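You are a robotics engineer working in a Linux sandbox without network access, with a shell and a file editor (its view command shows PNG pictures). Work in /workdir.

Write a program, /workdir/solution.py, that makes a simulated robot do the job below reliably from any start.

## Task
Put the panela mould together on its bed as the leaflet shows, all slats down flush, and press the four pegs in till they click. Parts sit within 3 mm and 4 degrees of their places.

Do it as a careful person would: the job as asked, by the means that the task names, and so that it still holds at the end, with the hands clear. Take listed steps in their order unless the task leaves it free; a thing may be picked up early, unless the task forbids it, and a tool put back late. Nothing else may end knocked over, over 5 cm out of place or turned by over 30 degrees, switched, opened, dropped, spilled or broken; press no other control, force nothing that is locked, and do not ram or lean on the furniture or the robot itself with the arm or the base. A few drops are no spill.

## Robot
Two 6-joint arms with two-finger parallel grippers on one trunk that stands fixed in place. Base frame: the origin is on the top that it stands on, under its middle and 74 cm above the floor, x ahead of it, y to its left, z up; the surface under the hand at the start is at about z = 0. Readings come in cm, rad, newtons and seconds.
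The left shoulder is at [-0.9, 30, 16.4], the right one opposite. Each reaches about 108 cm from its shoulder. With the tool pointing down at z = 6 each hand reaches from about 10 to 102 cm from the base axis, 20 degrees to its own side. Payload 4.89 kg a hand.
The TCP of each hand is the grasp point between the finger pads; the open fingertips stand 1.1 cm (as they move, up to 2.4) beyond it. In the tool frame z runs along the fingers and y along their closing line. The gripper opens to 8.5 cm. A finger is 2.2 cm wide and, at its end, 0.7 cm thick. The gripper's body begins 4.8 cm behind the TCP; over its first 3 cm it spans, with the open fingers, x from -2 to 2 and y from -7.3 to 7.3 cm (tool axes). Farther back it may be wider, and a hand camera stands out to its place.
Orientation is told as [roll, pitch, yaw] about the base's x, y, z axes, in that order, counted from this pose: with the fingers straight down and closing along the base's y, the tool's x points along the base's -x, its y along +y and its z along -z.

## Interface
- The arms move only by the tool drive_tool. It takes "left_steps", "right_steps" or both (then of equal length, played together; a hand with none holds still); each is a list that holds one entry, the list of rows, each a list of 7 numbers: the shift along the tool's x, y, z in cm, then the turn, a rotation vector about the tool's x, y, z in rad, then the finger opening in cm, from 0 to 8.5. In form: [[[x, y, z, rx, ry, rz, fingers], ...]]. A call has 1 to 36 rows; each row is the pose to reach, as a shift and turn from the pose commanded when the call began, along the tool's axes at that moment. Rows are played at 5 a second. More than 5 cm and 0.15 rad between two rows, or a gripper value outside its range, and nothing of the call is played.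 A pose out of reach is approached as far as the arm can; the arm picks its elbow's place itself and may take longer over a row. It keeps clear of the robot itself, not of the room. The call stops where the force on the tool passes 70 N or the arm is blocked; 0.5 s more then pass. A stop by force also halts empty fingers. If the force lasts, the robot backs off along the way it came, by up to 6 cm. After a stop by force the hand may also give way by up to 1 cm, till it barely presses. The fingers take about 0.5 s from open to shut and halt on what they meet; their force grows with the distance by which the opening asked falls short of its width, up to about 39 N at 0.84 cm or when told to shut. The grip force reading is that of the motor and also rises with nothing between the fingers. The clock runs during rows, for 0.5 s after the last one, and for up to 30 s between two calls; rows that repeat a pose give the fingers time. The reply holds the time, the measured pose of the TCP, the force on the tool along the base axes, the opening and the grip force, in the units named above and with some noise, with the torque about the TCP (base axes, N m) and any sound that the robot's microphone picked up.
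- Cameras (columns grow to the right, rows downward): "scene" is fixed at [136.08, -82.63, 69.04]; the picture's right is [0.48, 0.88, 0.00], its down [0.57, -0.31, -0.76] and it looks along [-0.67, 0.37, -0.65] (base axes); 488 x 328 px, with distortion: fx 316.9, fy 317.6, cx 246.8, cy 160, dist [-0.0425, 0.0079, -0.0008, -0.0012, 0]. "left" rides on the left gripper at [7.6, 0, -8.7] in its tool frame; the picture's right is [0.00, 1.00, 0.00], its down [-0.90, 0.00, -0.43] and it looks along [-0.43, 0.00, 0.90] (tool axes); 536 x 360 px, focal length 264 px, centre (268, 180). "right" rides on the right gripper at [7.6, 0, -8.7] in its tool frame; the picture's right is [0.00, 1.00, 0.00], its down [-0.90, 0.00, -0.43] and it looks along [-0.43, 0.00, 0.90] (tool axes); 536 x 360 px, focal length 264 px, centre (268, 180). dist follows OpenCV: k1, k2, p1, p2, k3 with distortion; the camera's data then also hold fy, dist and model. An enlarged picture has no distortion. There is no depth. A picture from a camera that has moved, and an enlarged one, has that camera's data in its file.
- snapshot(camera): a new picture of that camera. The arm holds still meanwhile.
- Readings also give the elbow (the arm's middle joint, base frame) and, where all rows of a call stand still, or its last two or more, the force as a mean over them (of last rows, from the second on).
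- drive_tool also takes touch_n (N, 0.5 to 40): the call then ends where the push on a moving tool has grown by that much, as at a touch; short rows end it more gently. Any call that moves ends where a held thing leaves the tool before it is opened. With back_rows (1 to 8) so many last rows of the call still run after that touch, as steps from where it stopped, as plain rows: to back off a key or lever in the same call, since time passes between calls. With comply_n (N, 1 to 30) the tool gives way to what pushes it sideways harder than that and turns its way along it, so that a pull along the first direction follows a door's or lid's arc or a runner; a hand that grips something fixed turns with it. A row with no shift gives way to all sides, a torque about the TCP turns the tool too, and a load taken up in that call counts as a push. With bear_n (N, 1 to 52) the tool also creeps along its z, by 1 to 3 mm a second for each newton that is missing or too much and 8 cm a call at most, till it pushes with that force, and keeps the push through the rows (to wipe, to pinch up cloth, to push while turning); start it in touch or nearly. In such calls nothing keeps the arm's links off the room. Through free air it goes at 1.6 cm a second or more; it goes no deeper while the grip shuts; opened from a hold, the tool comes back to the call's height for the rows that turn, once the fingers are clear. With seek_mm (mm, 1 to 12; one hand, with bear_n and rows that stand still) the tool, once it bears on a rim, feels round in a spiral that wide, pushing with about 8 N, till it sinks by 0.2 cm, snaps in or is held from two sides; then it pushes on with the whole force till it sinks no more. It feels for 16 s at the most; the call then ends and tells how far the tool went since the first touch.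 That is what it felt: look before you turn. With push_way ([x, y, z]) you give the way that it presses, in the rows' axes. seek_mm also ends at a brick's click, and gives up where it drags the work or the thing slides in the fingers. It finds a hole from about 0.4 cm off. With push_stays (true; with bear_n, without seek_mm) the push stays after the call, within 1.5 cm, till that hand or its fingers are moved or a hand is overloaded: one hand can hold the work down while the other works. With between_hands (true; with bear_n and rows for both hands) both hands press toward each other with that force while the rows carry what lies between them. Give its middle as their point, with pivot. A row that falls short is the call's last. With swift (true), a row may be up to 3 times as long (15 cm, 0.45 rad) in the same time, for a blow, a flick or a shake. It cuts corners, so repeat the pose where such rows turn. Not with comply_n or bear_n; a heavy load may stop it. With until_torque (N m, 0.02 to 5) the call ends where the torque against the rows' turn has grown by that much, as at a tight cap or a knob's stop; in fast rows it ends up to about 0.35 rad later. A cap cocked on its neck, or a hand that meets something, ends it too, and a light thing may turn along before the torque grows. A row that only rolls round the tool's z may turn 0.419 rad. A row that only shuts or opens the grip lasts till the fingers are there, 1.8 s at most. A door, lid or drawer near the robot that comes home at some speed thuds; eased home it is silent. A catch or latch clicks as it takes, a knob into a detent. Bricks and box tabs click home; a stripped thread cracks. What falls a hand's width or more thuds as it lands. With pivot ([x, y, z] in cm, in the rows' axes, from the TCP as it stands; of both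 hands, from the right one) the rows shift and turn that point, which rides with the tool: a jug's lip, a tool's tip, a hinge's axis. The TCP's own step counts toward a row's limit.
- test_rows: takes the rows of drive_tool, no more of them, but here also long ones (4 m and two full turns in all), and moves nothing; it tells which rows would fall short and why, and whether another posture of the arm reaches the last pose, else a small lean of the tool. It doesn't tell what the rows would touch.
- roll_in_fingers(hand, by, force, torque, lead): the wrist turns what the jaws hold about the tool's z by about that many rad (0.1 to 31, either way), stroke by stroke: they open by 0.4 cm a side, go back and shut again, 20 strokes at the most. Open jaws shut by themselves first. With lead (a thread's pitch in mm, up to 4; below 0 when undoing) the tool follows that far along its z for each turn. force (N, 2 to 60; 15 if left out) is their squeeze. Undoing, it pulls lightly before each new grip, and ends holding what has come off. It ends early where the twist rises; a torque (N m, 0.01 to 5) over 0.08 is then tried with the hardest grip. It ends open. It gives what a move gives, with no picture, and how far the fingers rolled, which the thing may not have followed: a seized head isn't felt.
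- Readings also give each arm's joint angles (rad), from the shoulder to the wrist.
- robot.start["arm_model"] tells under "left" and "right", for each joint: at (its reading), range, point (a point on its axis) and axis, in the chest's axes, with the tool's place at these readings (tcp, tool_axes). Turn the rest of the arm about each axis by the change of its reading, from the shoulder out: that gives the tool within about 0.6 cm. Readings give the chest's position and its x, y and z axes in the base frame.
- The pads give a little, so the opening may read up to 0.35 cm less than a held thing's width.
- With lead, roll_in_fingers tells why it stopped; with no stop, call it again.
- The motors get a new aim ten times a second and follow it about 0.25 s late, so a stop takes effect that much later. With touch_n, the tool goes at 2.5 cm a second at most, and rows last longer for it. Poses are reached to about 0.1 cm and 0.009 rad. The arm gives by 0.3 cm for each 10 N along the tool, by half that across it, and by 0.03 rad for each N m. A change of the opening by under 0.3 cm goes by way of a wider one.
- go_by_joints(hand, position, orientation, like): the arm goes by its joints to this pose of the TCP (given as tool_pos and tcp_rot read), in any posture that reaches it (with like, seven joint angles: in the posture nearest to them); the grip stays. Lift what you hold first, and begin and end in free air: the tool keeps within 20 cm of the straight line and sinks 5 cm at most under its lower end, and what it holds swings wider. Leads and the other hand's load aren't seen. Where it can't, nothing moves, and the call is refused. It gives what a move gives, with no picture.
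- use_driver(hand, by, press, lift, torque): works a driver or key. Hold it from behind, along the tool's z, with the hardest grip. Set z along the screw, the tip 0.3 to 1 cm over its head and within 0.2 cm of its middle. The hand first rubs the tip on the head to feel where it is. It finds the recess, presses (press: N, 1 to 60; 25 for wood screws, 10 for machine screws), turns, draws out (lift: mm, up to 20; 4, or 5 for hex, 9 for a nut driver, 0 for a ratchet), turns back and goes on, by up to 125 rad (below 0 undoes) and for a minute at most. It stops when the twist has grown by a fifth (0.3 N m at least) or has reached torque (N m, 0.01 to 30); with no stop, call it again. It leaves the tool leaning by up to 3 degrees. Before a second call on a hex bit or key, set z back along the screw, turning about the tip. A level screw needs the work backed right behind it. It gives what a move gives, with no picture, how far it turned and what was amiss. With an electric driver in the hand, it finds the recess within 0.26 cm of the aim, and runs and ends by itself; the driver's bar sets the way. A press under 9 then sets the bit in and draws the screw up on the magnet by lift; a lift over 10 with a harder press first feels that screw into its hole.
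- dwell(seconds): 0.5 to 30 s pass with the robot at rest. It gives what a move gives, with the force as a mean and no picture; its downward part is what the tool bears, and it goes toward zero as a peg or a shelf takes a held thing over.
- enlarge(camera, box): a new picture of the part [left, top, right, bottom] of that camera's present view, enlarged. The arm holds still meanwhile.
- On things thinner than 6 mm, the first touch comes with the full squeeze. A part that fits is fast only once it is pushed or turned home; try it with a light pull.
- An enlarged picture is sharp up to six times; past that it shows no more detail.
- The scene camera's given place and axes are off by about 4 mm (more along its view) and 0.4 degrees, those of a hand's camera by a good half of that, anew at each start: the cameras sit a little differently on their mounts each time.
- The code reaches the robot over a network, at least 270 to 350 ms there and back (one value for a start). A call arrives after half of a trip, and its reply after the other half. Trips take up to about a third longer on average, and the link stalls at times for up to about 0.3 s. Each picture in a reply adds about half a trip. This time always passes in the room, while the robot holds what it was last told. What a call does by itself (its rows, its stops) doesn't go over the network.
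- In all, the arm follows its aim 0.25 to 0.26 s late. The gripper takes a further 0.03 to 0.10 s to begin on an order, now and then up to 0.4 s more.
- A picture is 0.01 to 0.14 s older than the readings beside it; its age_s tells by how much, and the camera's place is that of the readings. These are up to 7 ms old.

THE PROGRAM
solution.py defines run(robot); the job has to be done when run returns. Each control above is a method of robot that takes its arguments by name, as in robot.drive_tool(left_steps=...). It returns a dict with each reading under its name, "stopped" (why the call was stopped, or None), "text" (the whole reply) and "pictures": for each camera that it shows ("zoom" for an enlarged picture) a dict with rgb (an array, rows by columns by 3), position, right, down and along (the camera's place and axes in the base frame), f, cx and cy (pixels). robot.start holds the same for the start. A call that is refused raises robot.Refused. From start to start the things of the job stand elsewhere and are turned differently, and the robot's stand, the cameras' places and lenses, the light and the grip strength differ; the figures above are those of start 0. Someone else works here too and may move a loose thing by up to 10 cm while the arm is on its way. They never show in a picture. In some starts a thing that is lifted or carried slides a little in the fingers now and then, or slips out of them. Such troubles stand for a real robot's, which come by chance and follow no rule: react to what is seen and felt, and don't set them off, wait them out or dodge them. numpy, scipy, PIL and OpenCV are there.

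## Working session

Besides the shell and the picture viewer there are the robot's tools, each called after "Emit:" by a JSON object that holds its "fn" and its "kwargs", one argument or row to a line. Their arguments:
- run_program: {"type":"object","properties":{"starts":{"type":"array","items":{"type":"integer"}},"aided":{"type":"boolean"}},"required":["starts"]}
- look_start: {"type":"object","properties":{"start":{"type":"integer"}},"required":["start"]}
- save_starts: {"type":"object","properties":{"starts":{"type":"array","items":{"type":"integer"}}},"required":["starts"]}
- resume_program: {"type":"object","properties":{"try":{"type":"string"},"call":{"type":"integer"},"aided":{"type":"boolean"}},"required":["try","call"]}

Start 0 reads:
time_s: 0.0
left_tool_pos: [56.06, -2.09, 31.14]
left_tcp_rot: [0.0, 0.0, 0.0]
left_ft_force: [0.0, 1.3, -0.4]
left_wrist_torque: [0.03, 0.02, -0.01]
left_gripper_width: 8.53
left_grip_force: 0.0
left_joint angles: [0.52, 0.389, 0.0, 1.19, 1.58, 1.571, 0.52]
left_elbow: [19.67, 33.29, 55.79]
right_tool_pos: [36.17, -54.45, 29.92]
right_tcp_rot: [0.0, 0.0, 0.0]
right_ft_force: [-0.8, -0.6, 0.0]
right_wrist_torque: [-0.02, 0.0, -0.02]
right_gripper_width: 8.53
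right_grip_force: 0.0
right_joint angles: [-0.815, -0.476, 0.0, 2.047, 1.573, 1.571, -0.815]
right_elbow: [-6.91, -27.42, 54.35]
chest position: [0.0, -0.0, 16.4]
chest axes: [[1.0, 0.0002, 0.0], [-0.0002, 1.0, 0.0], [0.0, 0.0, 1.0]]
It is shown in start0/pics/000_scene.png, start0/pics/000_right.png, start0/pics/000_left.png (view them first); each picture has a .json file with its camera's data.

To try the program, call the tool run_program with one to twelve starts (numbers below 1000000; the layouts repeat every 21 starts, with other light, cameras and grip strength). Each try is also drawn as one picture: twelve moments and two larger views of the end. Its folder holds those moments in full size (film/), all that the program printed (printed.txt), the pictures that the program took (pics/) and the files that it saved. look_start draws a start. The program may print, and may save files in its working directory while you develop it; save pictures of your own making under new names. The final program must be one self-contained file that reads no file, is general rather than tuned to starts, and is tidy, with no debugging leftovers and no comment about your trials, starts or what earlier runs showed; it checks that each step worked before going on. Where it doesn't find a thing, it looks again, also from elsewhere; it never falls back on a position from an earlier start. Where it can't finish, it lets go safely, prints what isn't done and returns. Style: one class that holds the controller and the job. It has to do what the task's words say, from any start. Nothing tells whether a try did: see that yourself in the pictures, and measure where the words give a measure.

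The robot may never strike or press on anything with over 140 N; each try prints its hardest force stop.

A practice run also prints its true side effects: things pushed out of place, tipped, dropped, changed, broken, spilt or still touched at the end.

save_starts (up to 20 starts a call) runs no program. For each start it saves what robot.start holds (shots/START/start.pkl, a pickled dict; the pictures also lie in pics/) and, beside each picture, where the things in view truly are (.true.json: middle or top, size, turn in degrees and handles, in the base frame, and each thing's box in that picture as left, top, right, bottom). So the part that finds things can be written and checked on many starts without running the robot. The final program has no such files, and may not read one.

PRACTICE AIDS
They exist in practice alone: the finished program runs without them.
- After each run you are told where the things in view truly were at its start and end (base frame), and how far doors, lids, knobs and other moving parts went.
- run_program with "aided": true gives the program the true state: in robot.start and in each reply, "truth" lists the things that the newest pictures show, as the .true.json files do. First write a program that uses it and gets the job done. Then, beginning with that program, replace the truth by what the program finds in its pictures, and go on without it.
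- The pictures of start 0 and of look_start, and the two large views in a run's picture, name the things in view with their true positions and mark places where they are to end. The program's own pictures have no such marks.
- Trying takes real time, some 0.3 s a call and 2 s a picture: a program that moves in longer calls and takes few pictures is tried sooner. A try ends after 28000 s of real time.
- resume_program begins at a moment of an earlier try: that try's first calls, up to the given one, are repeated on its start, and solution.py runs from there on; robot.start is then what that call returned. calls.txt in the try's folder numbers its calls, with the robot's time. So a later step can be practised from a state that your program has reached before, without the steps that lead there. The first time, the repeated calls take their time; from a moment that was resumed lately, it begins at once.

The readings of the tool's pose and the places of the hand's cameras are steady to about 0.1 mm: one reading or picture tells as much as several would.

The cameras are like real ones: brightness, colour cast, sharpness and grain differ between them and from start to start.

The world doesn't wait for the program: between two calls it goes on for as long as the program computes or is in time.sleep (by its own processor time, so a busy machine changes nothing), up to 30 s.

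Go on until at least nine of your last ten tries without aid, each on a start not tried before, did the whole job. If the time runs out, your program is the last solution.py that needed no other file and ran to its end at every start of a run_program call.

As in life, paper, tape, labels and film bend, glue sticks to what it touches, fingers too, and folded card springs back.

```bash
cd /workdir; ls -laR . | head -50; cat start0/pics/*.json; nproc; free -g
```

```text
.:
total 16
drwxr-xr-x  4 agent agent 4096 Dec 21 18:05 .
drwxr-xr-x 22 root  root  4096 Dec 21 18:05 ..
drwxr-xr-x  2 agent agent 4096 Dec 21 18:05 pics
drwxr-xr-x  3 agent agent 4096 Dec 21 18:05 start0

./pics:
total 8
drwxr-xr-x 2 agent agent 4096 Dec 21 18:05 .
drwxr-xr-x 4 agent agent 4096 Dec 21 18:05 ..

./start0:
total 12
drwxr-xr-x 3 agent agent 4096 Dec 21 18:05 .
drwxr-xr-x 4 agent agent 4096 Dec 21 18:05 ..
drwxr-xr-x 2 agent agent 4096 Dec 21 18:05 pics

./start0/pics:
total 872
drwxr-xr-x 2 agent agent   4096 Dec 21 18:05 .
drwxr-xr-x 3 agent agent   4096 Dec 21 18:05 ..
-rw-r--r-- 1 agent agent    192 Jan  1  1970 000_left.json
-rw-r--r-- 1 agent agent 283520 Jan  1  1970 000_left.png
-rw-r--r-- 1 agent agent    193 Jan  1  1970 000_right.json
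-rw-r--r-- 1 agent agent 303943 Jan  1  1970 000_right.png
-rw-r--r-- 1 agent agent    275 Jan  1  1970 000_scene.json
-rw-r--r-- 1 agent agent 274658 Jan  1  1970 000_scene.png
{"position": [48.41, -2.11, 39.81], "right": [-0.0006, 1.0, 0.0003], "down": [0.9029, 0.0005, 0.4298], "along": [0.4298, 0.0005, -0.9029], "f": 263.9, "cx": 268.0, "cy": 180.0, "age_s": 0.047}{"position": [28.61, -54.4, 38.59], "right": [-0.0009, 1.0, -0.0002], "down": [0.9028, 0.0009, 0.4301], "along": [0.4301, 0.0002, -0.9028], "f": 263.9, "cx": 268.0, "cy": 180.0, "age_s": 0.051}{"position": [136.08, -82.63, 69.04], "right": [0.4838, 0.8752, 0.0], "down": [0.5663, -0.313, -0.7624], "along": [-0.6673, 0.3688, -0.6471], "f": 316.9, "cx": 246.8, "cy": 160.0, "fy": 317.6, "dist": [-0.0425, 0.0079, -0.0008, -0.0012, 0], "model": "radial", "age_s": 0.039}2
               total        used        free      shared  buff/cache   available
Mem:               3           0           3           0           0           3
Swap:              0           0           0
```

View /workdir/start0/pics/000_scene.png

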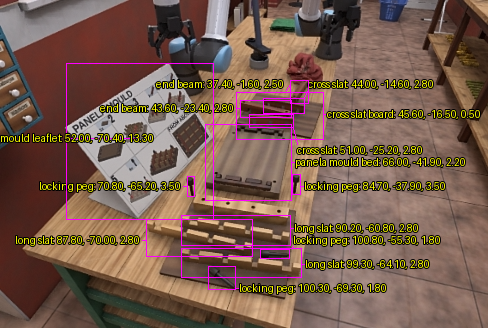

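View /workdir/start0/pics/000_left.png

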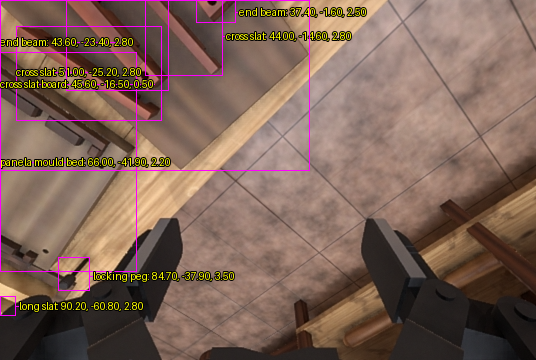

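View /workdir/start0/pics/000_right.png

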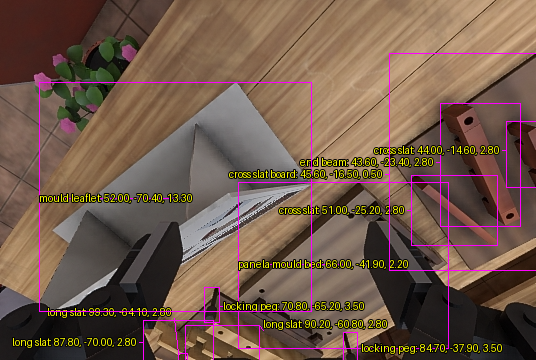

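Emit:
{"fn": "save_starts", "kwargs": {
  "starts": [0,1,2,3,4,5,6,7,8,9,10,11,12,13,14,15,16,17,18,19]
}}

```text
shots/0: start.pkl, pics/000_scene.true.json, pics/000_right.true.json, pics/000_left.true.json
shots/1: start.pkl, pics/000_scene.true.json, pics/000_right.true.json, pics/000_left.true.json
shots/2: start.pkl, pics/000_scene.true.json, pics/000_right.true.json, pics/000_left.true.json
shots/3: start.pkl, pics/000_scene.true.json, pics/000_right.true.json, pics/000_left.true.json
shots/4: start.pkl, pics/000_scene.true.json, pics/000_right.true.json, pics/000_left.true.json
shots/5: start.pkl, pics/000_scene.true.json, pics/000_right.true.json, pics/000_left.true.json
shots/6: start.pkl, pics/000_scene.true.json, pics/000_right.true.json, pics/000_left.true.json
shots/7: start.pkl, pics/000_scene.true.json, pics/000_right.true.json, pics/000_left.true.json
shots/8: start.pkl, pics/000_scene.true.json, pics/000_right.true.json, pics/000_left.true.json
shots/9: start.pkl, pics/000_scene.true.json, pics/000_right.true.json, pics/000_left.true.json
shots/10: start.pkl, pics/000_scene.true.json, pics/000_right.true.json, pics/000_left.true.json
shots/11: start.pkl, pics/000_scene.true.json, pics/000_right.true.json, pics/000_left.true.json
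shots/12: start.pkl, pics/000_scene.true.json, pics/000_right.true.json, pics/000_left.true.json
shots/13: start.pkl, pics/000_scene.true.json, pics/000_right.true.json, pics/000_left.true.json
shots/14: start.pkl, pics/000_scene.true.json, pics/000_right.true.json, pics/000_left.true.json
shots/15: start.pkl, pics/000_scene.true.json, pics/000_right.true.json, pics/000_left.true.json
shots/16: start.pkl, pics/000_scene.true.json, pics/000_right.true.json, pics/000_left.true.json
shots/17: start.pkl, pics/000_scene.true.json, pics/000_right.true.json, pics/000_left.true.json
shots/18: start.pkl, pics/000_scene.true.json, pics/000_right.true.json, pics/000_left.true.json
shots/19: start.pkl, pics/000_scene.true.json, pics/000_right.true.json, pics/000_left.true.json
```

Emit:
{"fn": "save_starts", "kwargs": {
  "starts": [20]
}}

```text
shots/20: start.pkl, pics/000_scene.true.json, pics/000_right.true.json, pics/000_left.true.json
```

```bash
cd /workdir; ls -R shots/0; cat shots/0/pics/000_scene.true.json; python3 -c "
import pickle
s=pickle.load(open('shots/0/start.pkl','rb'))
for k,v in s.items():
    if k=='pictures':
        for c,p in v.items(): print(c,{kk:(vv if kk!='rgb' else vv.shape) for kk,vv in p.items()})
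    else: print(k,v)
"; python3 -V; pip list 2>/dev/null
```

```text
shots/0:
pics
start.pkl

shots/0/pics:
000_left.json
000_left.png
000_left.true.json
000_right.json
000_right.png
000_right.true.json
000_scene.json
000_scene.png
000_scene.true.json
{"time_s": 0.0, "things": [{"name": "panela mould bed", "centre": [66.0, -41.9, 2.2], "size": [31.0, 22.4, 4.4], "yaw": 139.0, "tilt": 0, "foot_top_z": [0.0, 4.4], "box": [205, 124, 291, 200]}, {"name": "long slat", "centre": [99.3, -64.1, 2.8], "size": [28.0, 1.2, 3.6], "yaw": 53.0, "tilt": 0, "foot_top_z": [1.0, 4.6], "box": [181, 248, 301, 277]}, {"name": "long slat", "centre": [87.8, -70.0, 2.8], "size": [28.0, 1.2, 3.6], "yaw": -134.0, "tilt": 0, "foot_top_z": [1.0, 4.6], "box": [146, 219, 252, 256]}, {"name": "long slat", "centre": [90.2, -60.8, 2.8], "size": [28.0, 1.2, 3.6], "yaw": -131.0, "tilt": 0, "foot_top_z": [1.0, 4.6], "box": [181, 215, 290, 245]}, {"name": "cross slat", "centre": [51.0, -25.2, 2.8], "size": [17.0, 1.2, 3.6], "yaw": -126.0, "tilt": 0, "foot_top_z": [1.0, 4.6], "box": [249, 114, 293, 127]}, {"name": "end beam", "centre": [43.6, -23.4, 2.8], "size": [21.0, 2.2, 3.6], "yaw": -143.0, "tilt": 0, "foot_top_z": [1.0, 4.6], "box": [240, 100, 291, 117]}, {"name": "cross slat", "centre": [44.0, -14.6, 2.8], "size": [17.0, 1.2, 3.6], "yaw": -139.0, "tilt": 0, "foot_top_z": [1.0, 4.6], "box": [263, 98, 304, 113]}, {"name": "end beam", "centre": [37.4, -1.6, 2.5], "size": [21.0, 2.2, 3.6], "yaw": -51.0, "tilt": 4, "foot_top_z": [0.0, 5.1], "box": [290, 80, 308, 103]}, {"name": "locking peg", "centre": [100.8, -55.3, 1.8], "size": [2.0, 2.0, 7.0], "yaw": -29.0, "tilt": 83, "foot_top_z": [0.4, 3.2], "box": [260, 249, 289, 258]}, {"name": "locking peg", "centre": [70.8, -65.2, 3.5], "size": [2.0, 2.0, 7.0],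 "yaw": -129.0, "tilt": 0, "foot_top_z": [0.0, 7.0], "box": [187, 176, 194, 196]}, {"name": "locking peg", "centre": [100.3, -69.3, 1.8], "size": [2.0, 2.0, 7.0], "yaw": -65.0, "tilt": 83, "foot_top_z": [0.4, 3.2], "box": [208, 266, 235, 289]}, {"name": "locking peg", "centre": [84.7, -37.9, 3.5], "size": [2.0, 2.0, 7.0], "yaw": 48.0, "tilt": 0, "foot_top_z": [0.0, 7.0], "box": [292, 174, 300, 194]}, {"name": "mould leaflet", "centre": [52.0, -70.4, 13.3], "size": [42.0, 19.3, 26.5], "yaw": 126.0, "tilt": 0, "foot_top_z": [0.0, 26.5], "box": [66, 63, 213, 219]}, {"name": "cross slat board", "centre": [45.6, -16.5, 0.5], "size": [26.0, 30.0, 1.0], "yaw": 131.0, "tilt": 0, "foot_top_z": [0.0, 1.0], "box": [236, 92, 323, 139]}]}stopped None
text time_s: 0.0
left_tool_pos: [56.06, -2.09, 31.14]
left_tcp_rot: [0.0, 0.0, 0.0]
left_ft_force: [0.0, 1.3, -0.4]
left_wrist_torque: [0.03, 0.02, -0.01]
left_gripper_width: 8.53
left_grip_force: 0.0
left_joint angles: [0.52, 0.389, 0.0, 1.19, 1.58, 1.571, 0.52]
left_elbow: [19.67, 33.29, 55.79]
right_tool_pos: [36.17, -54.45, 29.92]
right_tcp_rot: [0.0, 0.0, 0.0]
right_ft_force: [-0.8, -0.6, 0.0]
right_wrist_torque: [-0.02, 0.0, -0.02]
right_gripper_width: 8.53
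right_grip_force: 0.0
right_joint angles: [-0.815, -0.476, 0.0, 2.047, 1.573, 1.571, -0.815]
right_elbow: [-6.91, -27.42, 54.35]
chest position: [0.0, -0.0, 16.4]
chest axes: [[1.0, 0.0002, 0.0], [-0.0002, 1.0, 0.0], [0.0, 0.0, 1.0]]
time_s 0.0
left_tool_pos [56.06, -2.09, 31.14]
left_tcp_rot [0.0, 0.0, 0.0]
left_ft_force [0.0, 1.3, -0.4]
left_wrist_torque [0.03, 0.02, -0.01]
left_gripper_width 8.53
left_grip_force 0.0
left_joint angles [0.52, 0.389, 0.0, 1.19, 1.58, 1.571, 0.52]
left_elbow [19.67, 33.29, 55.79]
right_tool_pos [36.17, -54.45, 29.92]
right_tcp_rot [0.0, 0.0, 0.0]
right_ft_force [-0.8, -0.6, 0.0]
right_wrist_torque [-0.02, 0.0, -0.02]
right_gripper_width 8.53
right_grip_force 0.0
right_joint angles [-0.815, -0.476, 0.0, 2.047, 1.573, 1.571, -0.815]
right_elbow [-6.91, -27.42, 54.35]
chest position [0.0, -0.0, 16.4]
chest axes [[1.0, 0.0002, 0.0], [-0.0002, 1.0, 0.0], [0.0, 0.0, 1.0]]
scene {'position': array([136.08, -82.63,  69.04]), 'right': array([0.4838, 0.8752, 0.    ]), 'down': array([ 0.5663, -0.313 , -0.7624]), 'along': array([-0.6673,  0.3688, -0.6471]), 'f': 316.9, 'cx': 246.8, 'cy': 160.0, 'fy': 317.6, 'dist': array([-0.0425,  0.0079, -0.0008, -0.0012,  0.    ]), 'model': 'radial', 'age_s': 0.039, 'rgb': (328, 488, 3)}
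right {'position': array([ 28.61, -54.4 ,  38.59]), 'right': array([-9.e-04,  1.e+00, -2.e-04]), 'down': array([9.028e-01, 9.000e-04, 4.301e-01]), 'along': array([ 4.301e-01,  2.000e-04, -9.028e-01]), 'f': 263.9, 'cx': 268.0, 'cy': 180.0, 'age_s': 0.051, 'rgb': (360, 536, 3)}
left {'position': array([48.41, -2.11, 39.81]), 'right': array([-6.e-04,  1.e+00,  3.e-04]), 'down': array([9.029e-01, 5.000e-04, 4.298e-01]), 'along': array([ 4.298e-01,  5.000e-04, -9.029e-01]), 'f': 263.9, 'cx': 268.0, 'cy': 180.0, 'age_s': 0.047, 'rgb': (360, 536, 3)}
arm_model {'left': {'at': [0.51976, 0.38991, 0.0, 1.19031, 1.58022, 1.5708, 0.51993], 'range': [[-2.96706, 2.96706], [-1.65806, 1.95477], [0.0, 0.0], [0.03491, 2.86234], [-1.15192, 4.76475], [-2.96706, 2.96706], [-3.05433, 3.05433]], 'point': [[6.0, 42.0, 0.0], [-0.85, 30.02, 0.0], [-0.85, 30.02, 0.0], [19.67, 33.37, 39.31], [53.7, 13.9, 38.95], [47.39, 2.88, 38.95], [56.07, -2.09, 28.95]], 'axis': [[0.0, 0.0, -1.0], [0.4967, 0.8679, 0.0], [0.0, 0.0, 0.0], [0.4967, 0.8679, 0.0], [-0.4967, -0.8679, 0.0], [0.8679, -0.4967, 0.0], [0.0, 0.0001, 1.0]], 'slides': [False, False, False, False, False, False, False], 'tcp': [56.07, -2.09, 14.74], 'tool_axes': [[-1.0, -0.0002, 0.0], [-0.0002, 1.0, -0.0001], [0.0, -0.0001, -1.0]]}, 'right': {'at': [-0.81489, -0.4763, 0.0, 2.04814, 1.57219, 1.57132, -0.81507], 'range': [[-2.96706, 2.96706], [-1.65806, 1.95477], [0.0, 0.0], [0.03491, 2.86234], [-1.15192, 4.76475], [-2.96706, 2.96706], [-3.05433, 3.05433]], 'point': [[6.0, -42.0, 0.0], [16.04, -32.53, 0.0], [16.04, -32.53, 0.0], [-6.86, -27.34, 37.77], [20.03, -55.86, 37.73], [29.27, -47.15, 37.73], [36.13, -54.43, 27.74]], 'axis': [[0.0, 0.0, 1.0], [0.7276, 0.686, 0.0], [0.0, 0.0, 0.0], [0.7276, 0.686, 0.0], [-0.7276, -0.686, 0.0], [-0.686, 0.7276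, -0.0004], [0.0, -0.0006, -1.0]], 'slides': [False, False, False, False, False, False, False], 'tcp': [36.13, -54.44, 13.53], 'tool_axes': [[-1.0, -0.0003, 0.0], [-0.0003, 1.0, -0.0006], [0.0, -0.0006, -1.0]]}}
Python 3.13.15
```

```bash
cd /workdir; mkdir -p v; python3 -c "
from PIL import Image
for k in range(0,21,6):
    W=Image.new('RGB',(488*3,328*2))
    for i in range(6):
        if k+i<21:
            W.paste(Image.open(f'shots/{k+i}/pics/000_scene.png'),((i%3)*488,(i//3)*328))
    W.save(f'v/sc{k}.png')
Image.open('shots/0/pics/000_scene.png').resize((1464,984),Image.LANCZOS).save('v/s0.png')
"
```

```text
(no output)
```

View /workdir/v/s0.png

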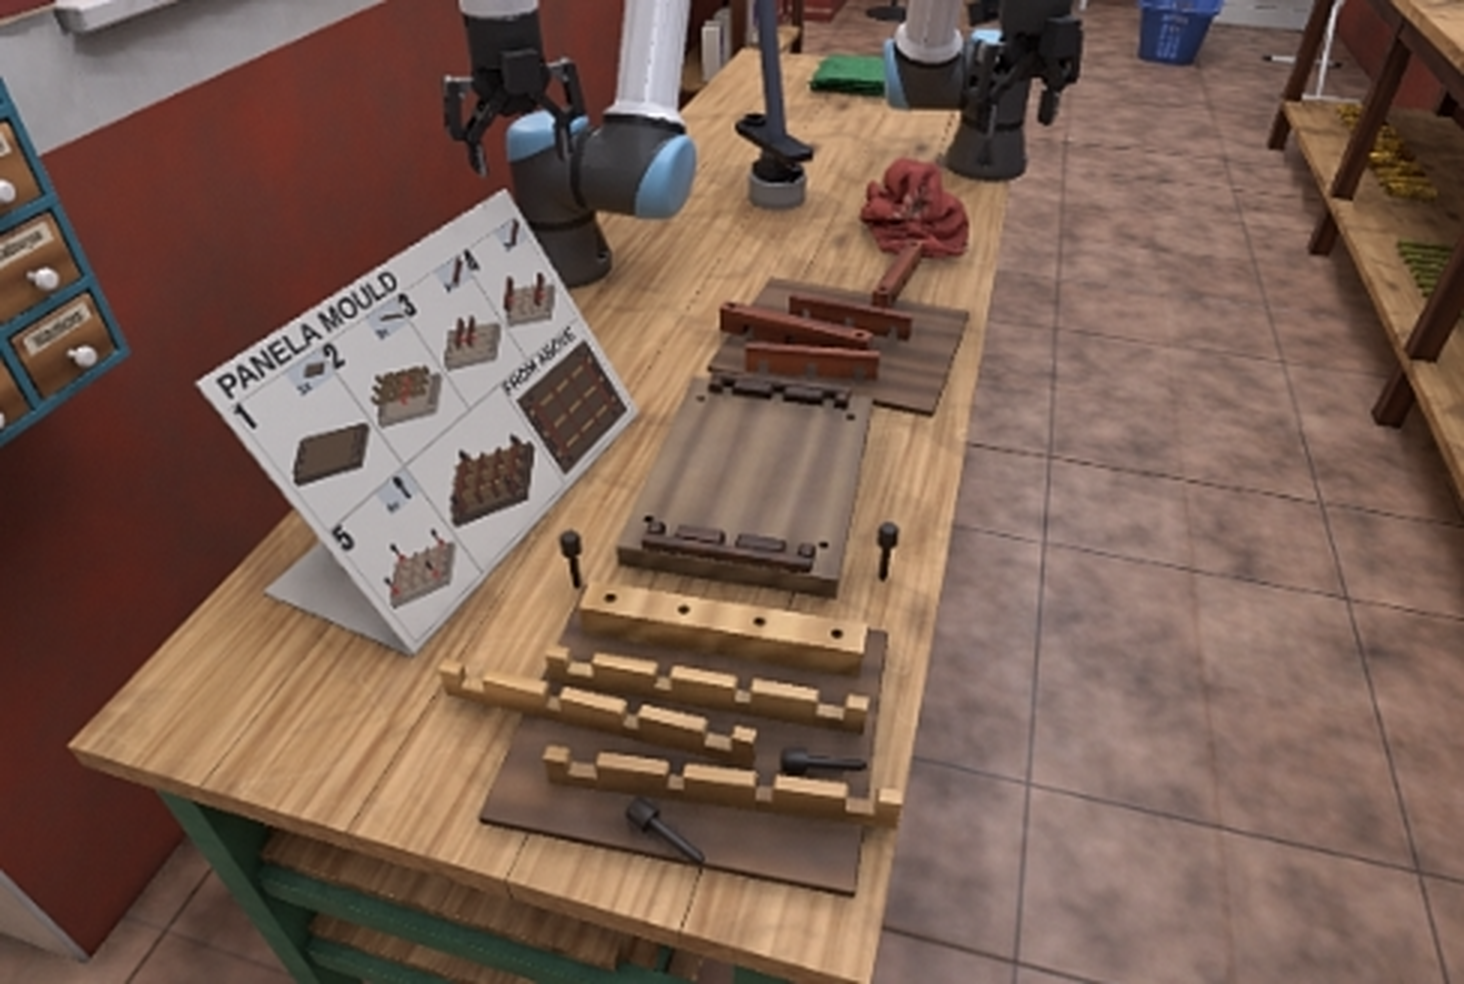

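View /workdir/v/sc0.png

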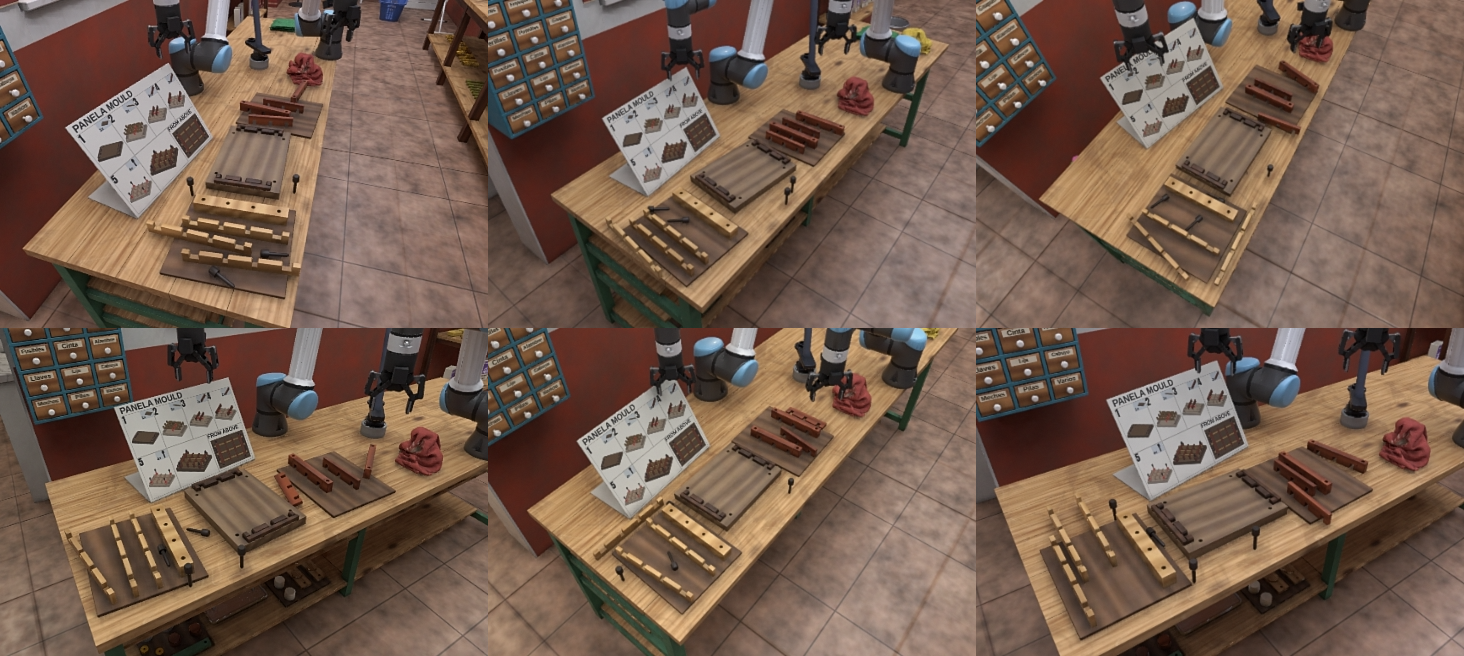

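View /workdir/v/sc6.png

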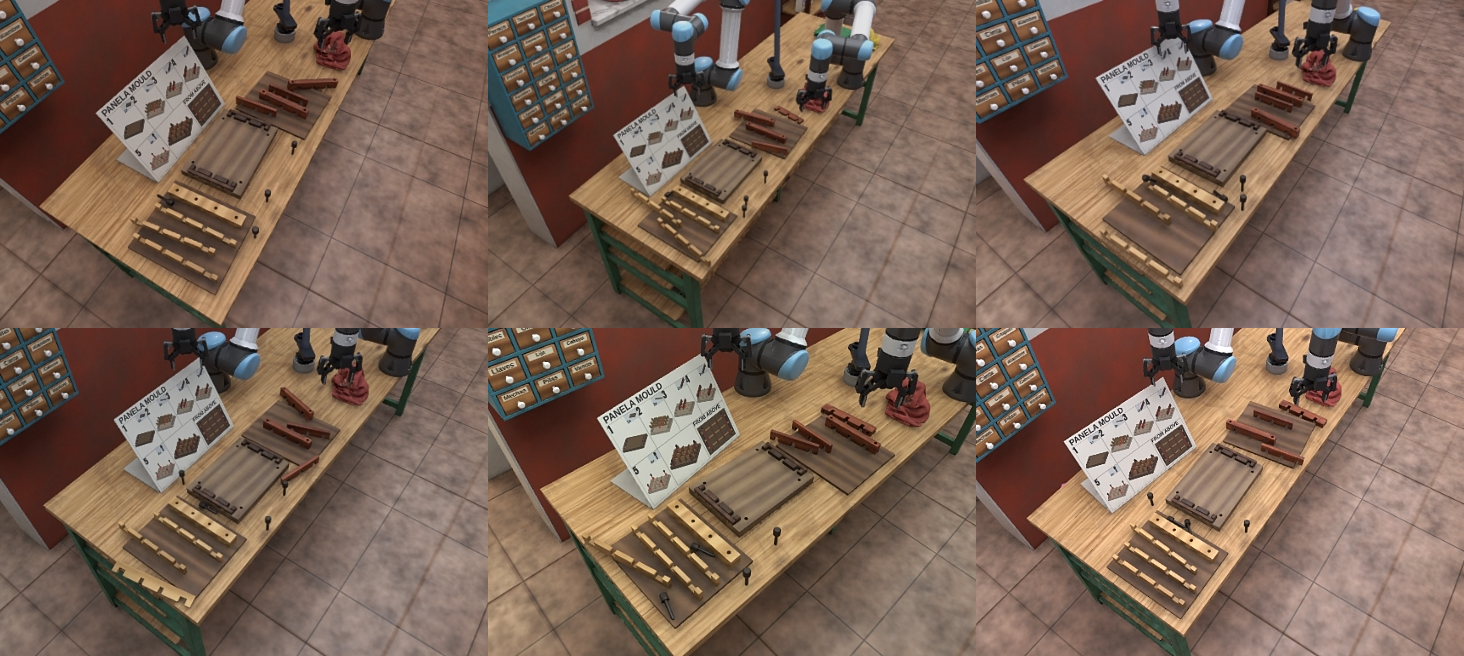

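View /workdir/v/sc12.png

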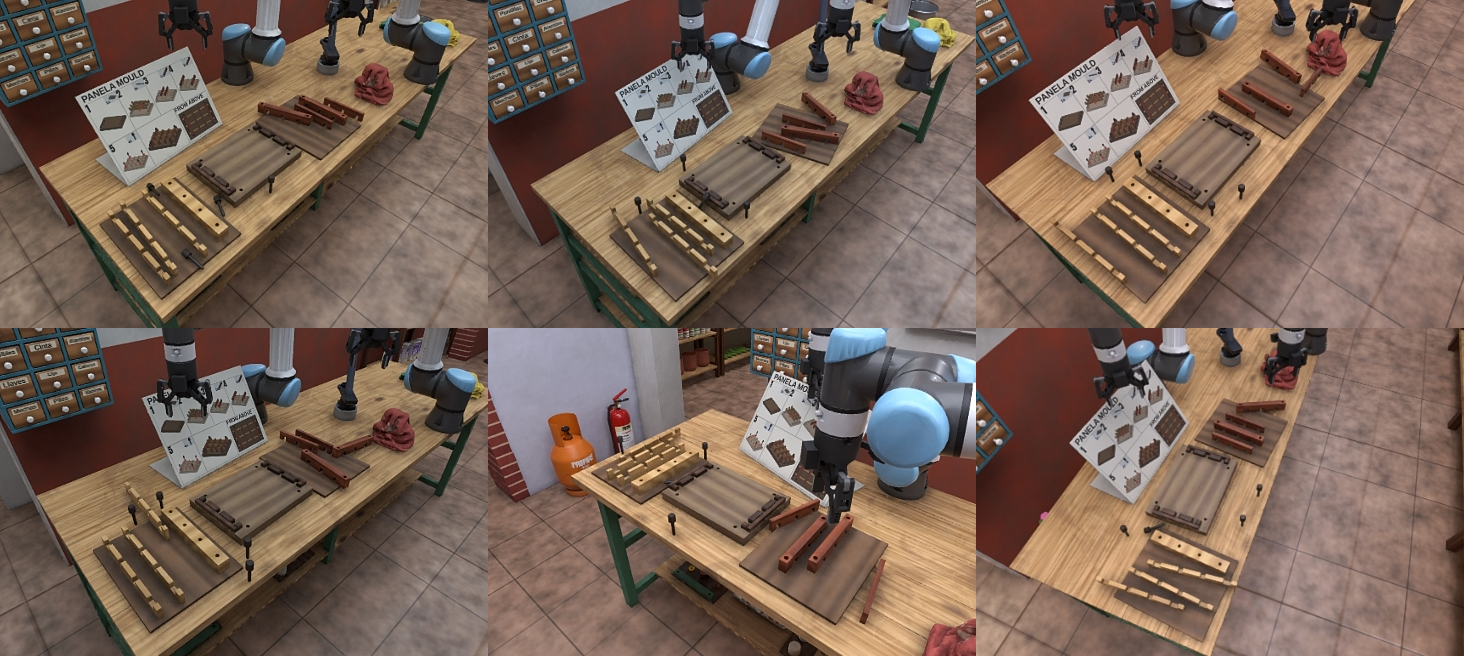

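View /workdir/v/sc18.png

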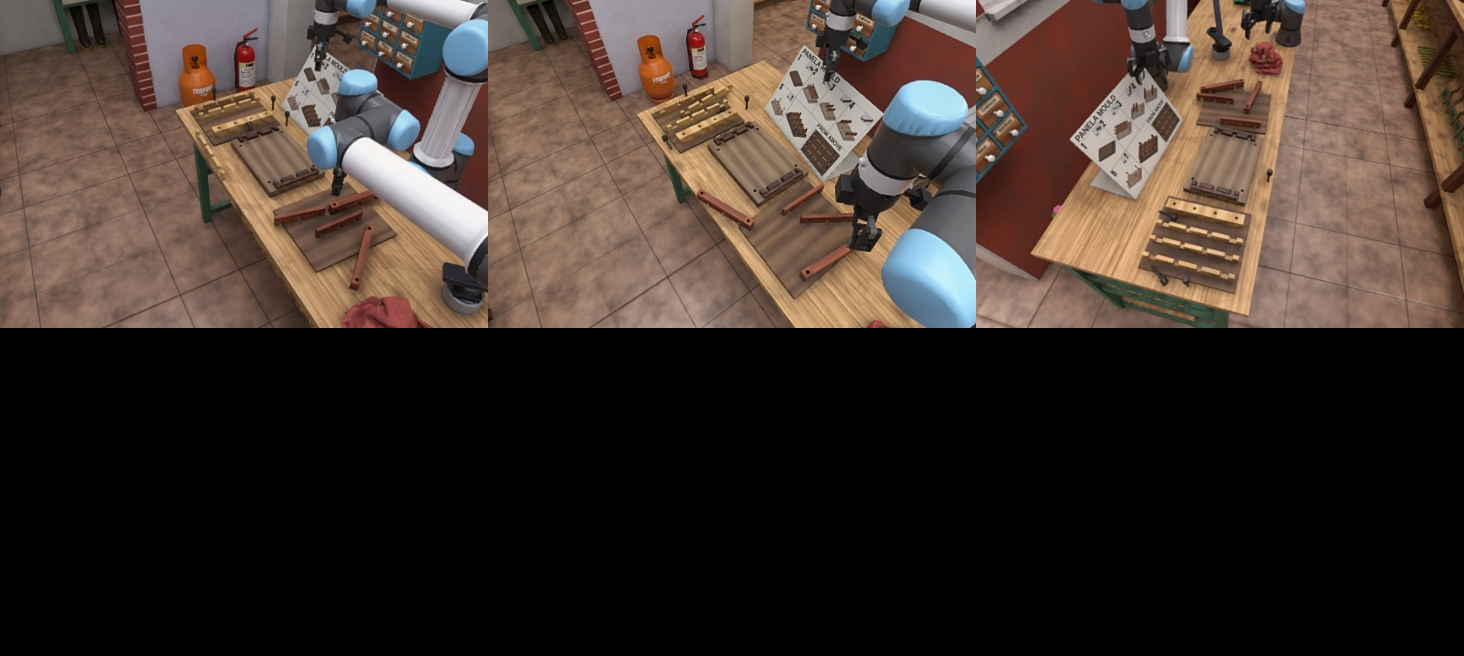

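```bash
cd /workdir; cat > lt.py <<'E'
import json,sys
def things(s):
    T={}
    for c in ['scene','left','right']:
        for t in json.load(open(f'shots/{s}/pics/000_{c}.true.json'))['things']:
            T[(t['name'],tuple(t.get('centre',t.get('top',[]))))]=t
    return list(T.values())
if __name__=='__main__':
  for s in range(21):
    print('---',s)
    for t in sorted(things(s),key=lambda t:t['name']):
        if t['name'] in('cross slat board',): continue
        print(t['name'][:10],*t['centre'],'y',t['yaw'],'t',t['tilt'],*t['foot_top_z'],{k:v for k,v in t.items() if k not in('name','centre','yaw','tilt','foot_top_z','box','size')} or '', end=' | ')
    print()
E
python3 lt.py; python3 -c "
from lt import *
print({(t['name'],tuple(t['size'])) for s in range(21) for t in things(s)})"
```

```text
--- 0
cross slat 51.0 -25.2 2.8 y -126.0 t 0 1.0 4.6  | cross slat 44.0 -14.6 2.8 y -139.0 t 0 1.0 4.6  | end beam 43.6 -23.4 2.8 y -143.0 t 0 1.0 4.6  | end beam 37.4 -1.6 2.5 y -51.0 t 4 0.0 5.1  | locking pe 100.8 -55.3 1.8 y -29.0 t 83 0.4 3.2  | locking pe 70.8 -65.2 3.5 y -129.0 t 0 0.0 7.0  | locking pe 100.3 -69.3 1.8 y -65.0 t 83 0.4 3.2  | locking pe 84.7 -37.9 3.5 y 48.0 t 0 0.0 7.0  | long slat 99.3 -64.1 2.8 y 53.0 t 0 1.0 4.6  | long slat 87.8 -70.0 2.8 y -134.0 t 0 1.0 4.6  | long slat 90.2 -60.8 2.8 y -131.0 t 0 1.0 4.6  | mould leaf 52.0 -70.4 13.3 y 126.0 t 0 0.0 26.5  | panela mou 66.0 -41.9 2.2 y 139.0 t 0 0.0 4.4  | 
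--- 1
cross slat 47.6 -22.2 2.8 y -134.0 t 0 1.0 4.6  | cross slat 38.9 -13.9 2.8 y -134.0 t 0 1.0 4.6  | end beam 43.2 -18.1 2.8 y -134.0 t 0 1.0 4.6  | end beam 36.2 -5.4 2.8 y -132.0 t 0 1.0 4.6  | locking pe 82.6 -63.6 1.8 y 171.0 t 83 0.2 3.4  | locking pe 72.8 -24.9 3.5 y 171.0 t 0 0.0 7.0  | locking pe 78.1 -28.0 3.5 y -137.0 t 0 0.0 7.0  | locking pe 76.9 -69.9 1.8 y 2.0 t 83 0.2 3.4  | long slat 93.0 -69.0 2.8 y -139.0 t 0 1.0 4.6  | long slat 89.4 -64.8 2.8 y -139.0 t 0 1.0 4.6  | long slat 91.3 -77.3 1.8 y 37.0 t 0 0.0 3.6  | mould leaf 47.0 -67.3 13.3 y 139.0 t 0 0.0 26.5  | panela mou 62.4 -40.0 2.2 y -52.0 t 0 0.0 4.4  | Traceback (most recent call last):
  File "/workdir/lt.py", line 13, in <module>
    print(t['name'][:10],*t['centre'],'y',t['yaw'],'t',t['tilt'],*t['foot_top_z'],{k:v for k,v in t.items() if k not in('name','centre','yaw','tilt','foot_top_z','box','size')} or '', end=' | ')
                                          ~^^^^^^^
KeyError: 'yaw'
Traceback (most recent call last):
  File "<string>", line 3, in <module>
    print({(t['name'],tuple(t['size'])) for s in range(21) for t in things(s)})
                            ~^^^^^^^^
KeyError: 'size'
```

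Emit:
{"fn": "look_start", "kwargs": {
  "start": 3
}}

```text
time_s: 0.0
left_tool_pos: [47.43, -2.46, 29.95]
left_tcp_rot: [0.0, 0.0, 0.0]
left_ft_force: [-0.4, 0.2, 0.2]
left_wrist_torque: [-0.01, -0.03, -0.01]
left_gripper_width: 8.52
left_grip_force: 0.1
left_joint angles: [0.599, 0.243, 0.0, 1.417, 1.662, 1.571, 0.599]
left_elbow: [13.98, 35.53, 57.55]
right_tool_pos: [46.64, -58.12, 33.47]
right_tcp_rot: [0.0, 0.0, 0.0]
right_ft_force: [0.6, 0.7, 1.0]
right_wrist_torque: [0.0, -0.03, -0.01]
right_gripper_width: 8.52
right_grip_force: 0.1
right_joint angles: [-0.689, -0.18, 0.0, 1.765, 1.585, 1.571, -0.689]
right_elbow: [0.68, -36.79, 58.3]
chest position: [-0.02, -0.01, 16.4]
chest axes: [[1.0, 0.0002, 0.0], [-0.0002, 1.0, 0.0], [0.0, 0.0, 1.0]]
pictures: runs/003_start3/pics/000_scene.png, runs/003_start3/pics/000_right.png, runs/003_start3/pics/000_left.png
```

```bash
cd /workdir; cat > lt.py <<'E'
import json,sys
def things(s):
    T={}
    for c in ['scene','left','right']:
        for t in json.load(open(f'shots/{s}/pics/000_{c}.true.json'))['things']:
            T[(t['name'],tuple(t.get('centre',t.get('top',[]))))]=t
    return list(T.values())
if __name__=='__main__':
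  for s in range(21):
    print('---',s)
    last=None
    for t in sorted(things(s),key=lambda t:t['name']):
        if 'yaw' not in t: print(t); continue
        if t['name'] in('cross slat board',): continue
        n=t['name'][:4] if t['name']!=last else ''
        last=t['name']
        print(n,*[round(x) for x in t['centre'][:2]],t['centre'][2],'y%d'%t['yaw'],'t%d'%t['tilt'] if t['tilt'] else '', end='|')
    print()
  print({(t['name'],tuple(t.get('size',()))) for s in range(21) for t in things(s)})
E
python3 lt.py
```

```text
--- 0
cros 51 -25 2.8 y-126 | 44 -15 2.8 y-139 |end  44 -23 2.8 y-143 | 37 -2 2.5 y-51 t4|lock 101 -55 1.8 y-29 t83| 71 -65 3.5 y-129 | 100 -69 1.8 y-65 t83| 85 -38 3.5 y48 |long 99 -64 2.8 y53 | 88 -70 2.8 y-134 | 90 -61 2.8 y-131 |moul 52 -70 13.3 y126 |pane 66 -42 2.2 y139 |
--- 1
cros 48 -22 2.8 y-134 | 39 -14 2.8 y-134 |end  43 -18 2.8 y-134 | 36 -5 2.8 y-132 |lock 83 -64 1.8 y171 t83| 73 -25 3.5 y171 | 78 -28 3.5 y-137 | 77 -70 1.8 y2 t83|long 93 -69 2.8 y-139 | 89 -65 2.8 y-139 | 91 -77 1.8 y37 |moul 47 -67 13.3 y139 |pane 62 -40 2.2 y-52 |{'name': 'red t-shirt', 'centre': [19.1, 15.5, 3.5], 'corners': [[23.7, 7.5, 1.1], [30.2, 17.5, 0.9], [13.8, 24.0, 0.4], [8.3, 13.9, 3.1]], 'top_z': 12.0}

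--- 2
cros 58 -17 2.8 y48 | 41 -13 2.8 y-139 |end  45 -16 2.8 y-139 | 37 0 2.6 y22 t11|lock 88 -58 1.8 y-152 t83| 81 -49 1.8 y133 t83| 77 -28 3.5 y94 | 77 -67 1.8 y-158 t83|long 92 -70 2.8 y30 | 90 -63 2.8 y-135 | 97 -46 1.8 y137 |moul 35 -55 13.3 y121 |pane 63 -40 2.2 y133 |{'name': 'red t-shirt', 'centre': [19.1, 15.5, 3.5], 'corners': [[23.7, 7.5, 1.1], [30.2, 17.5, 0.9], [13.8, 24.0, 0.4], [8.3, 13.9, 3.1]], 'top_z': 12.0}

--- 3
cros 50 -28 1.1 y28 t109| 39 -12 2.8 y-137 |end  41 -22 2.8 y44 | 28 -2 2.5 y173 t4|lock 85 -34 3.5 y-165 | 76 -49 0.8 y-179 t83| 87 -54 1.8 y-51 t83| 94 -45 3.5 y42 |long 95 -70 2.8 y54 | 90 -64 2.8 y-140 | 86 -60 2.8 y-140 |moul 43 -63 13.3 y143 |pane 63 -40 2.2 y-132 |{'name': 'red t-shirt', 'centre': [19.1, 15.5, 3.5], 'corners': [[23.7, 7.5, 1.1], [30.2, 17.5, 0.9], [13.8, 24.0, 0.4], [8.3, 13.9, 3.1]], 'top_z': 12.0}

--- 4
cros 28 -6 0.6 y46 t90| 44 -12 2.8 y36 |end  43 -20 2.8 y49 | 33 -11 2.8 y-133 |lock 66 -19 3.5 y-64 | 93 -74 3.5 y128 | 89 -59 1.8 y106 t83| 70 -58 1.8 y125 t83|long 76 -72 1.8 y134 | 94 -65 2.8 y-130 | 85 -57 2.8 y-136 |moul 49 -66 13.3 y138 |pane 61 -40 2.2 y136 |{'name': 'red t-shirt', 'centre': [19.1, 15.5, 3.5], 'corners': [[23.7, 7.5, 1.1], [30.2, 17.5, 0.9], [13.8, 24.0, 0.4], [8.3, 13.9, 3.1]], 'top_z': 12.0}

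--- 5
cros 56 -15 2.8 y43 | 44 -20 2.8 y46 |end  28 -7 1.8 y59 | 41 -17 2.8 y-134 |lock 70 -66 3.5 y-90 | 87 -40 3.5 y-175 | 76 -52 1.8 y-31 t83| 74 -28 3.5 y129 |long 93 -66 2.8 y-135 | 83 -73 2.8 y45 | 77 -68 2.8 y-137 |moul 38 -56 13.3 y147 |pane 62 -40 2.2 y136 |{'name': 'red t-shirt', 'centre': [19.1, 15.5, 3.5], 'corners': [[23.7, 7.5, 1.1], [30.2, 17.5, 0.9], [13.8, 24.0, 0.4], [8.3, 13.9, 3.1]], 'top_z': 12.0}

--- 6
cros 43 -27 2.8 y-132 | 40 -13 2.8 y-137 |end  44 -17 2.8 y41 | 37 -1 2.7 y-96 t5|lock 66 -21 3.5 y112 | 93 -42 3.5 y-42 | 82 -35 3.5 y-127 | 73 -67 1.7 y131 t80|long 93 -66 2.8 y-132 | 86 -66 2.8 y53 | 85 -59 2.8 y-132 |moul 44 -60 13.3 y134 |pane 60 -42 2.2 y138 |{'name': 'red t-shirt', 'centre': [19.1, 15.5, 3.5], 'corners': [[23.7, 7.5, 1.1], [30.2, 17.5, 0.9], [13.8, 24.0, 0.4], [8.3, 13.9, 3.1]], 'top_z': 12.0}

--- 7
cros 54 -18 2.8 y-119 | 29 -1 0.6 y-146 t90|end  43 -17 2.8 y-132 | 31 -20 2.8 y56 |lock 84 -36 3.5 y108 | 72 -24 3.5 y-152 | 89 -38 3.5 y-49 | 71 -65 1.8 y38 t83|long 98 -63 2.8 y-144 | 79 -72 2.8 y40 | 86 -59 2.8 y-135 |moul 50 -65 13.3 y133 |pane 62 -42 2.2 y-45 |
--- 8
cros 36 -5 1.8 y-137 | 44 -17 2.8 y-135 |end  57 -20 2.8 y39 | 40 -13 2.8 y-135 |lock 93 -42 3.5 y-108 | 87 -47 1.4 y110 t71| 79 -68 4.0 y47 t35| 86 -40 3.5 y113 |long 85 -73 2.8 y-136 | 104 -72 1.8 y47 | 89 -60 2.8 y44 |moul 42 -62 13.3 y135 |pane 64 -43 2.2 y137 |{'name': 'red t-shirt', 'centre': [22.7, 11.9, 3.5], 'corners': [[27.2, 4.0, 1.1], [33.8, 14.0, 0.9], [17.3, 20.5, 0.4], [11.9, 10.3, 3.1]], 'top_z': 12.0}

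--- 9
cros 63 -17 2.5 y117 t5| 44 -9 2.8 y64 |end  45 -18 2.8 y-135 | 27 -10 2.6 y-158 t10|lock 85 -33 3.5 y20 | 72 -24 3.5 y101 | 62 -59 3.5 y-130 | 74 -51 0.8 y116 t83|long 88 -70 2.8 y-135 | 99 -70 0.9 y55 t102| 86 -59 2.8 y-135 |moul 43 -59 13.3 y135 |pane 63 -39 2.2 y135 |{'name': 'red t-shirt', 'centre': [19.1, 15.5, 3.5], 'corners': [[23.7, 7.5, 1.1], [30.2, 17.5, 0.9], [13.8, 24.0, 0.4], [8.3, 13.9, 3.1]], 'top_z': 12.0}

--- 10
cros 39 -22 2.8 y42 | 42 -28 2.8 y-116 |end  28 -8 1.1 y49 t90| 38 -8 2.8 y-136 |lock 101 -62 1.8 y-61 t83| 94 -43 3.5 y-33 | 82 -36 3.5 y-109 | 86 -55 1.8 y-23 t83|long 90 -74 2.8 y63 | 89 -64 2.8 y-134 | 85 -60 2.8 y-134 |moul 48 -66 13.3 y145 |pane 61 -42 2.2 y134 |
--- 11
cros 54 -12 2.8 y54 | 35 -11 2.8 y-127 |end  32 3 1.1 y45 t90| 40 -22 2.8 y53 |lock 66 -63 3.5 y52 | 79 -52 1.4 y-79 t98| 76 -56 1.8 y-41 t83| 83 -33 3.5 y-129 |long 96 -66 2.8 y-134 | 92 -63 2.8 y-134 | 85 -61 2.8 y-137 |moul 47 -66 13.3 y127 |pane 62 -40 2.2 y-42 |
--- 12
cros 34 0 1.8 y-132 | 40 -13 2.8 y-135 |end  38 -24 2.8 y63 | 36 -9 2.8 y-135 |lock 76 -66 1.6 y-48 t102| 76 -31 3.5 y72 | 99 -52 1.8 y-40 t82| 81 -46 0.8 y111 t83|long 96 -67 2.8 y-136 | 93 -65 2.8 y41 | 88 -59 2.8 y-136 |moul 51 -68 13.3 y139 |pane 63 -39 2.2 y135 |{'name': 'red t-shirt', 'centre': [19.1, 15.5, 3.5], 'corners': [[23.7, 7.5, 1.1], [30.2, 17.5, 0.9], [13.8, 24.0, 0.4], [8.3, 13.9, 3.1]], 'top_z': 12.0}

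--- 13
cros 48 -21 2.8 y-122 | 38 -12 2.8 y-119 |end  44 -11 2.8 y-107 | 28 -5 2.6 y23 t6|lock 77 -50 3.5 y157 t49| 78 -69 3.5 y98 | 59 -56 3.5 y128 | 81 -36 3.5 y-88 |long 89 -70 2.8 y34 | 92 -56 2.8 y44 | 85 -57 2.8 y45 |moul 37 -59 13.3 y141 |pane 63 -39 2.2 y135 |{'name': 'red t-shirt', 'centre': [19.1, 15.5, 3.5], 'corners': [[23.7, 7.5, 1.1], [30.2, 17.5, 0.9], [13.8, 24.0, 0.4], [8.3, 13.9, 3.1]], 'top_z': 12.0}

--- 14
cros 46 -29 2.8 y38 | 38 1 2.6 y-42 t5|end  45 -18 2.8 y-139 | 27 -8 2.4 y28 t11|lock 71 -72 3.5 y147 | 83 -34 3.5 y66 | 87 -43 3.5 y4 | 66 -63 3.5 y-113 |long 94 -77 2.8 y46 | 93 -66 2.8 y-136 | 89 -62 2.8 y-136 |moul 49 -70 13.3 y137 |pane 66 -42 2.2 y135 |{'name': 'red t-shirt', 'centre': [22.7, 11.9, 3.5], 'corners': [[27.2, 4.0, 1.1], [33.8, 14.0, 0.9], [17.3, 20.5, 0.4], [11.9, 10.3, 3.1]], 'top_z': 12.0}

--- 15
cros 29 -23 2.8 y52 | 28 -17 2.8 y-134 |end  46 -15 2.8 y37 | 31 -2 2.5 y-51 t4|lock 85 -39 3.5 y119 | 68 -65 3.5 y-77 | 74 -72 3.5 y-139 | 92 -38 3.5 y-97 |long 93 -66 2.8 y-135 | 90 -63 2.8 y-135 | 70 -70 2.6 y41 t3|long 87 -60 2.3 y135 |moul 35 -55 13.3 y140 |pane 62 -39 2.2 y138 |{'name': 'red t-shirt', 'centre': [19.1, 15.5, 3.5], 'corners': [[23.7, 7.5, 1.1], [30.2, 17.5, 0.9], [13.8, 24.0, 0.4], [8.3, 13.9, 3.1]], 'top_z': 12.0}

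--- 16
cros 45 -28 2.8 y27 | 33 -2 1.8 y54 |end  45 -18 2.8 y-135 | 38 -17 2.8 y-134 |lock 98 -71 3.5 y146 | 68 -63 3.5 y-180 | 78 -26 3.5 y29 | 78 -49 1.4 y-138 t97|long 87 -71 2.8 y47 | 90 -63 2.8 y-135 | 86 -59 2.8 y-135 |moul 37 -56 13.3 y120 |pane 63 -39 2.2 y135 |{'name': 'red t-shirt', 'centre': [19.1, 15.5, 3.5], 'corners': [[23.7, 7.5, 1.1], [30.2, 17.5, 0.9], [13.8, 24.0, 0.4], [8.3, 13.9, 3.1]], 'top_z': 12.0}

--- 17
cros 49 -22 2.8 y-141 | 41 -12 2.8 y-141 |end  45 -17 2.8 y-141 | 36 -2 2.7 y-105 t7|lock 81 -33 3.5 y-33 | 73 -22 3.5 y-11 | 69 -69 3.5 y-140 | 70 -60 1.4 y178 t98|long 90 -70 2.8 y-131 | 92 -62 2.8 y-138 | 90 -54 2.8 y-128 |moul 37 -55 13.3 y131 |pane 61 -42 2.2 y136 |{'name': 'red t-shirt', 'centre': [19.1, 15.5, 3.5], 'corners': [[23.7, 7.5, 1.1], [30.2, 17.5, 0.9], [13.8, 24.0, 0.4], [8.3, 13.9, 3.1]], 'top_z': 12.0}

--- 18
cros 48 -13 2.8 y33 | 36 -14 2.8 y-136 |end  32 -26 2.8 y-139 | 28 -4 2.6 y-94 t6|lock 76 -51 2.6 y12 t47| 73 -71 3.5 y46 | 64 -62 3.5 y-143 | 99 -69 3.5 y106 |long 93 -66 2.8 y-135 | 90 -63 2.8 y-135 | 87 -34 1.8 y133 |long 87 -60 2.3 y135 |moul 49 -65 13.3 y134 |pane 63 -39 2.2 y135 |{'name': 'red t-shirt', 'centre': [19.1, 15.5, 3.5], 'corners': [[23.7, 7.5, 1.1], [30.2, 17.5, 0.9], [13.8, 24.0, 0.4], [8.3, 13.9, 3.1]], 'top_z': 12.0}

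--- 19
cros 43 -25 2.8 y43 | 35 -20 2.8 y-169 |end  67 -18 2.4 y-26 t3| 34 -7 2.8 y38 |lock 95 -44 0.8 y-115 t83| 67 -68 3.5 y161 | 95 -72 3.5 y52 | 77 -60 4.0 y170 t37|long 93 -66 2.8 y-136 | 84 -68 2.8 y-128 | 86 -58 2.8 y-136 |moul 40 -58 13.3 y125 |pane 60 -40 2.2 y135 |{'name': 'red t-shirt', 'centre': [19.1, 15.5, 3.5], 'corners': [[23.7, 7.5, 1.1], [30.2, 17.5, 0.9], [13.8, 24.0, 0.4], [8.3, 13.9, 3.1]], 'top_z': 12.0}

--- 20
cros 51 -21 2.8 y-130 | 32 -22 2.8 y49 |end  40 -6 2.8 y-52 | 27 -15 2.8 y-105 |lock 80 -27 3.5 y25 | 74 -64 1.8 y123 t83| 98 -69 3.5 y-128 | 91 -75 1.3 y95 t96|long 93 -66 2.8 y-135 | 90 -63 2.8 y-135 | 86 -59 2.8 y-135 |moul 41 -62 13.3 y131 |pane 66 -37 2.2 y133 |{'name': 'red t-shirt', 'centre': [19.1, 15.5, 3.5], 'corners': [[23.7, 7.5, 1.1], [30.2, 17.5, 0.9], [13.8, 24.0, 0.4], [8.3, 13.9, 3.1]], 'top_z': 12.0}

{('red t-shirt', ()), ('end beam', (21.0, 2.2, 3.6)), ('long slat', (28.0, 1.2, 3.6)), ('cross slat board', (26.0, 30.0, 1.0)), ('long slat board', (26.0, 30.0, 4.6)), ('locking peg', (2.0, 2.0, 7.0)), ('mould leaflet', (42.0, 19.3, 26.5)), ('panela mould bed', (31.0, 22.4, 4.4)), ('cross slat', (17.0, 1.2, 3.6))}
```

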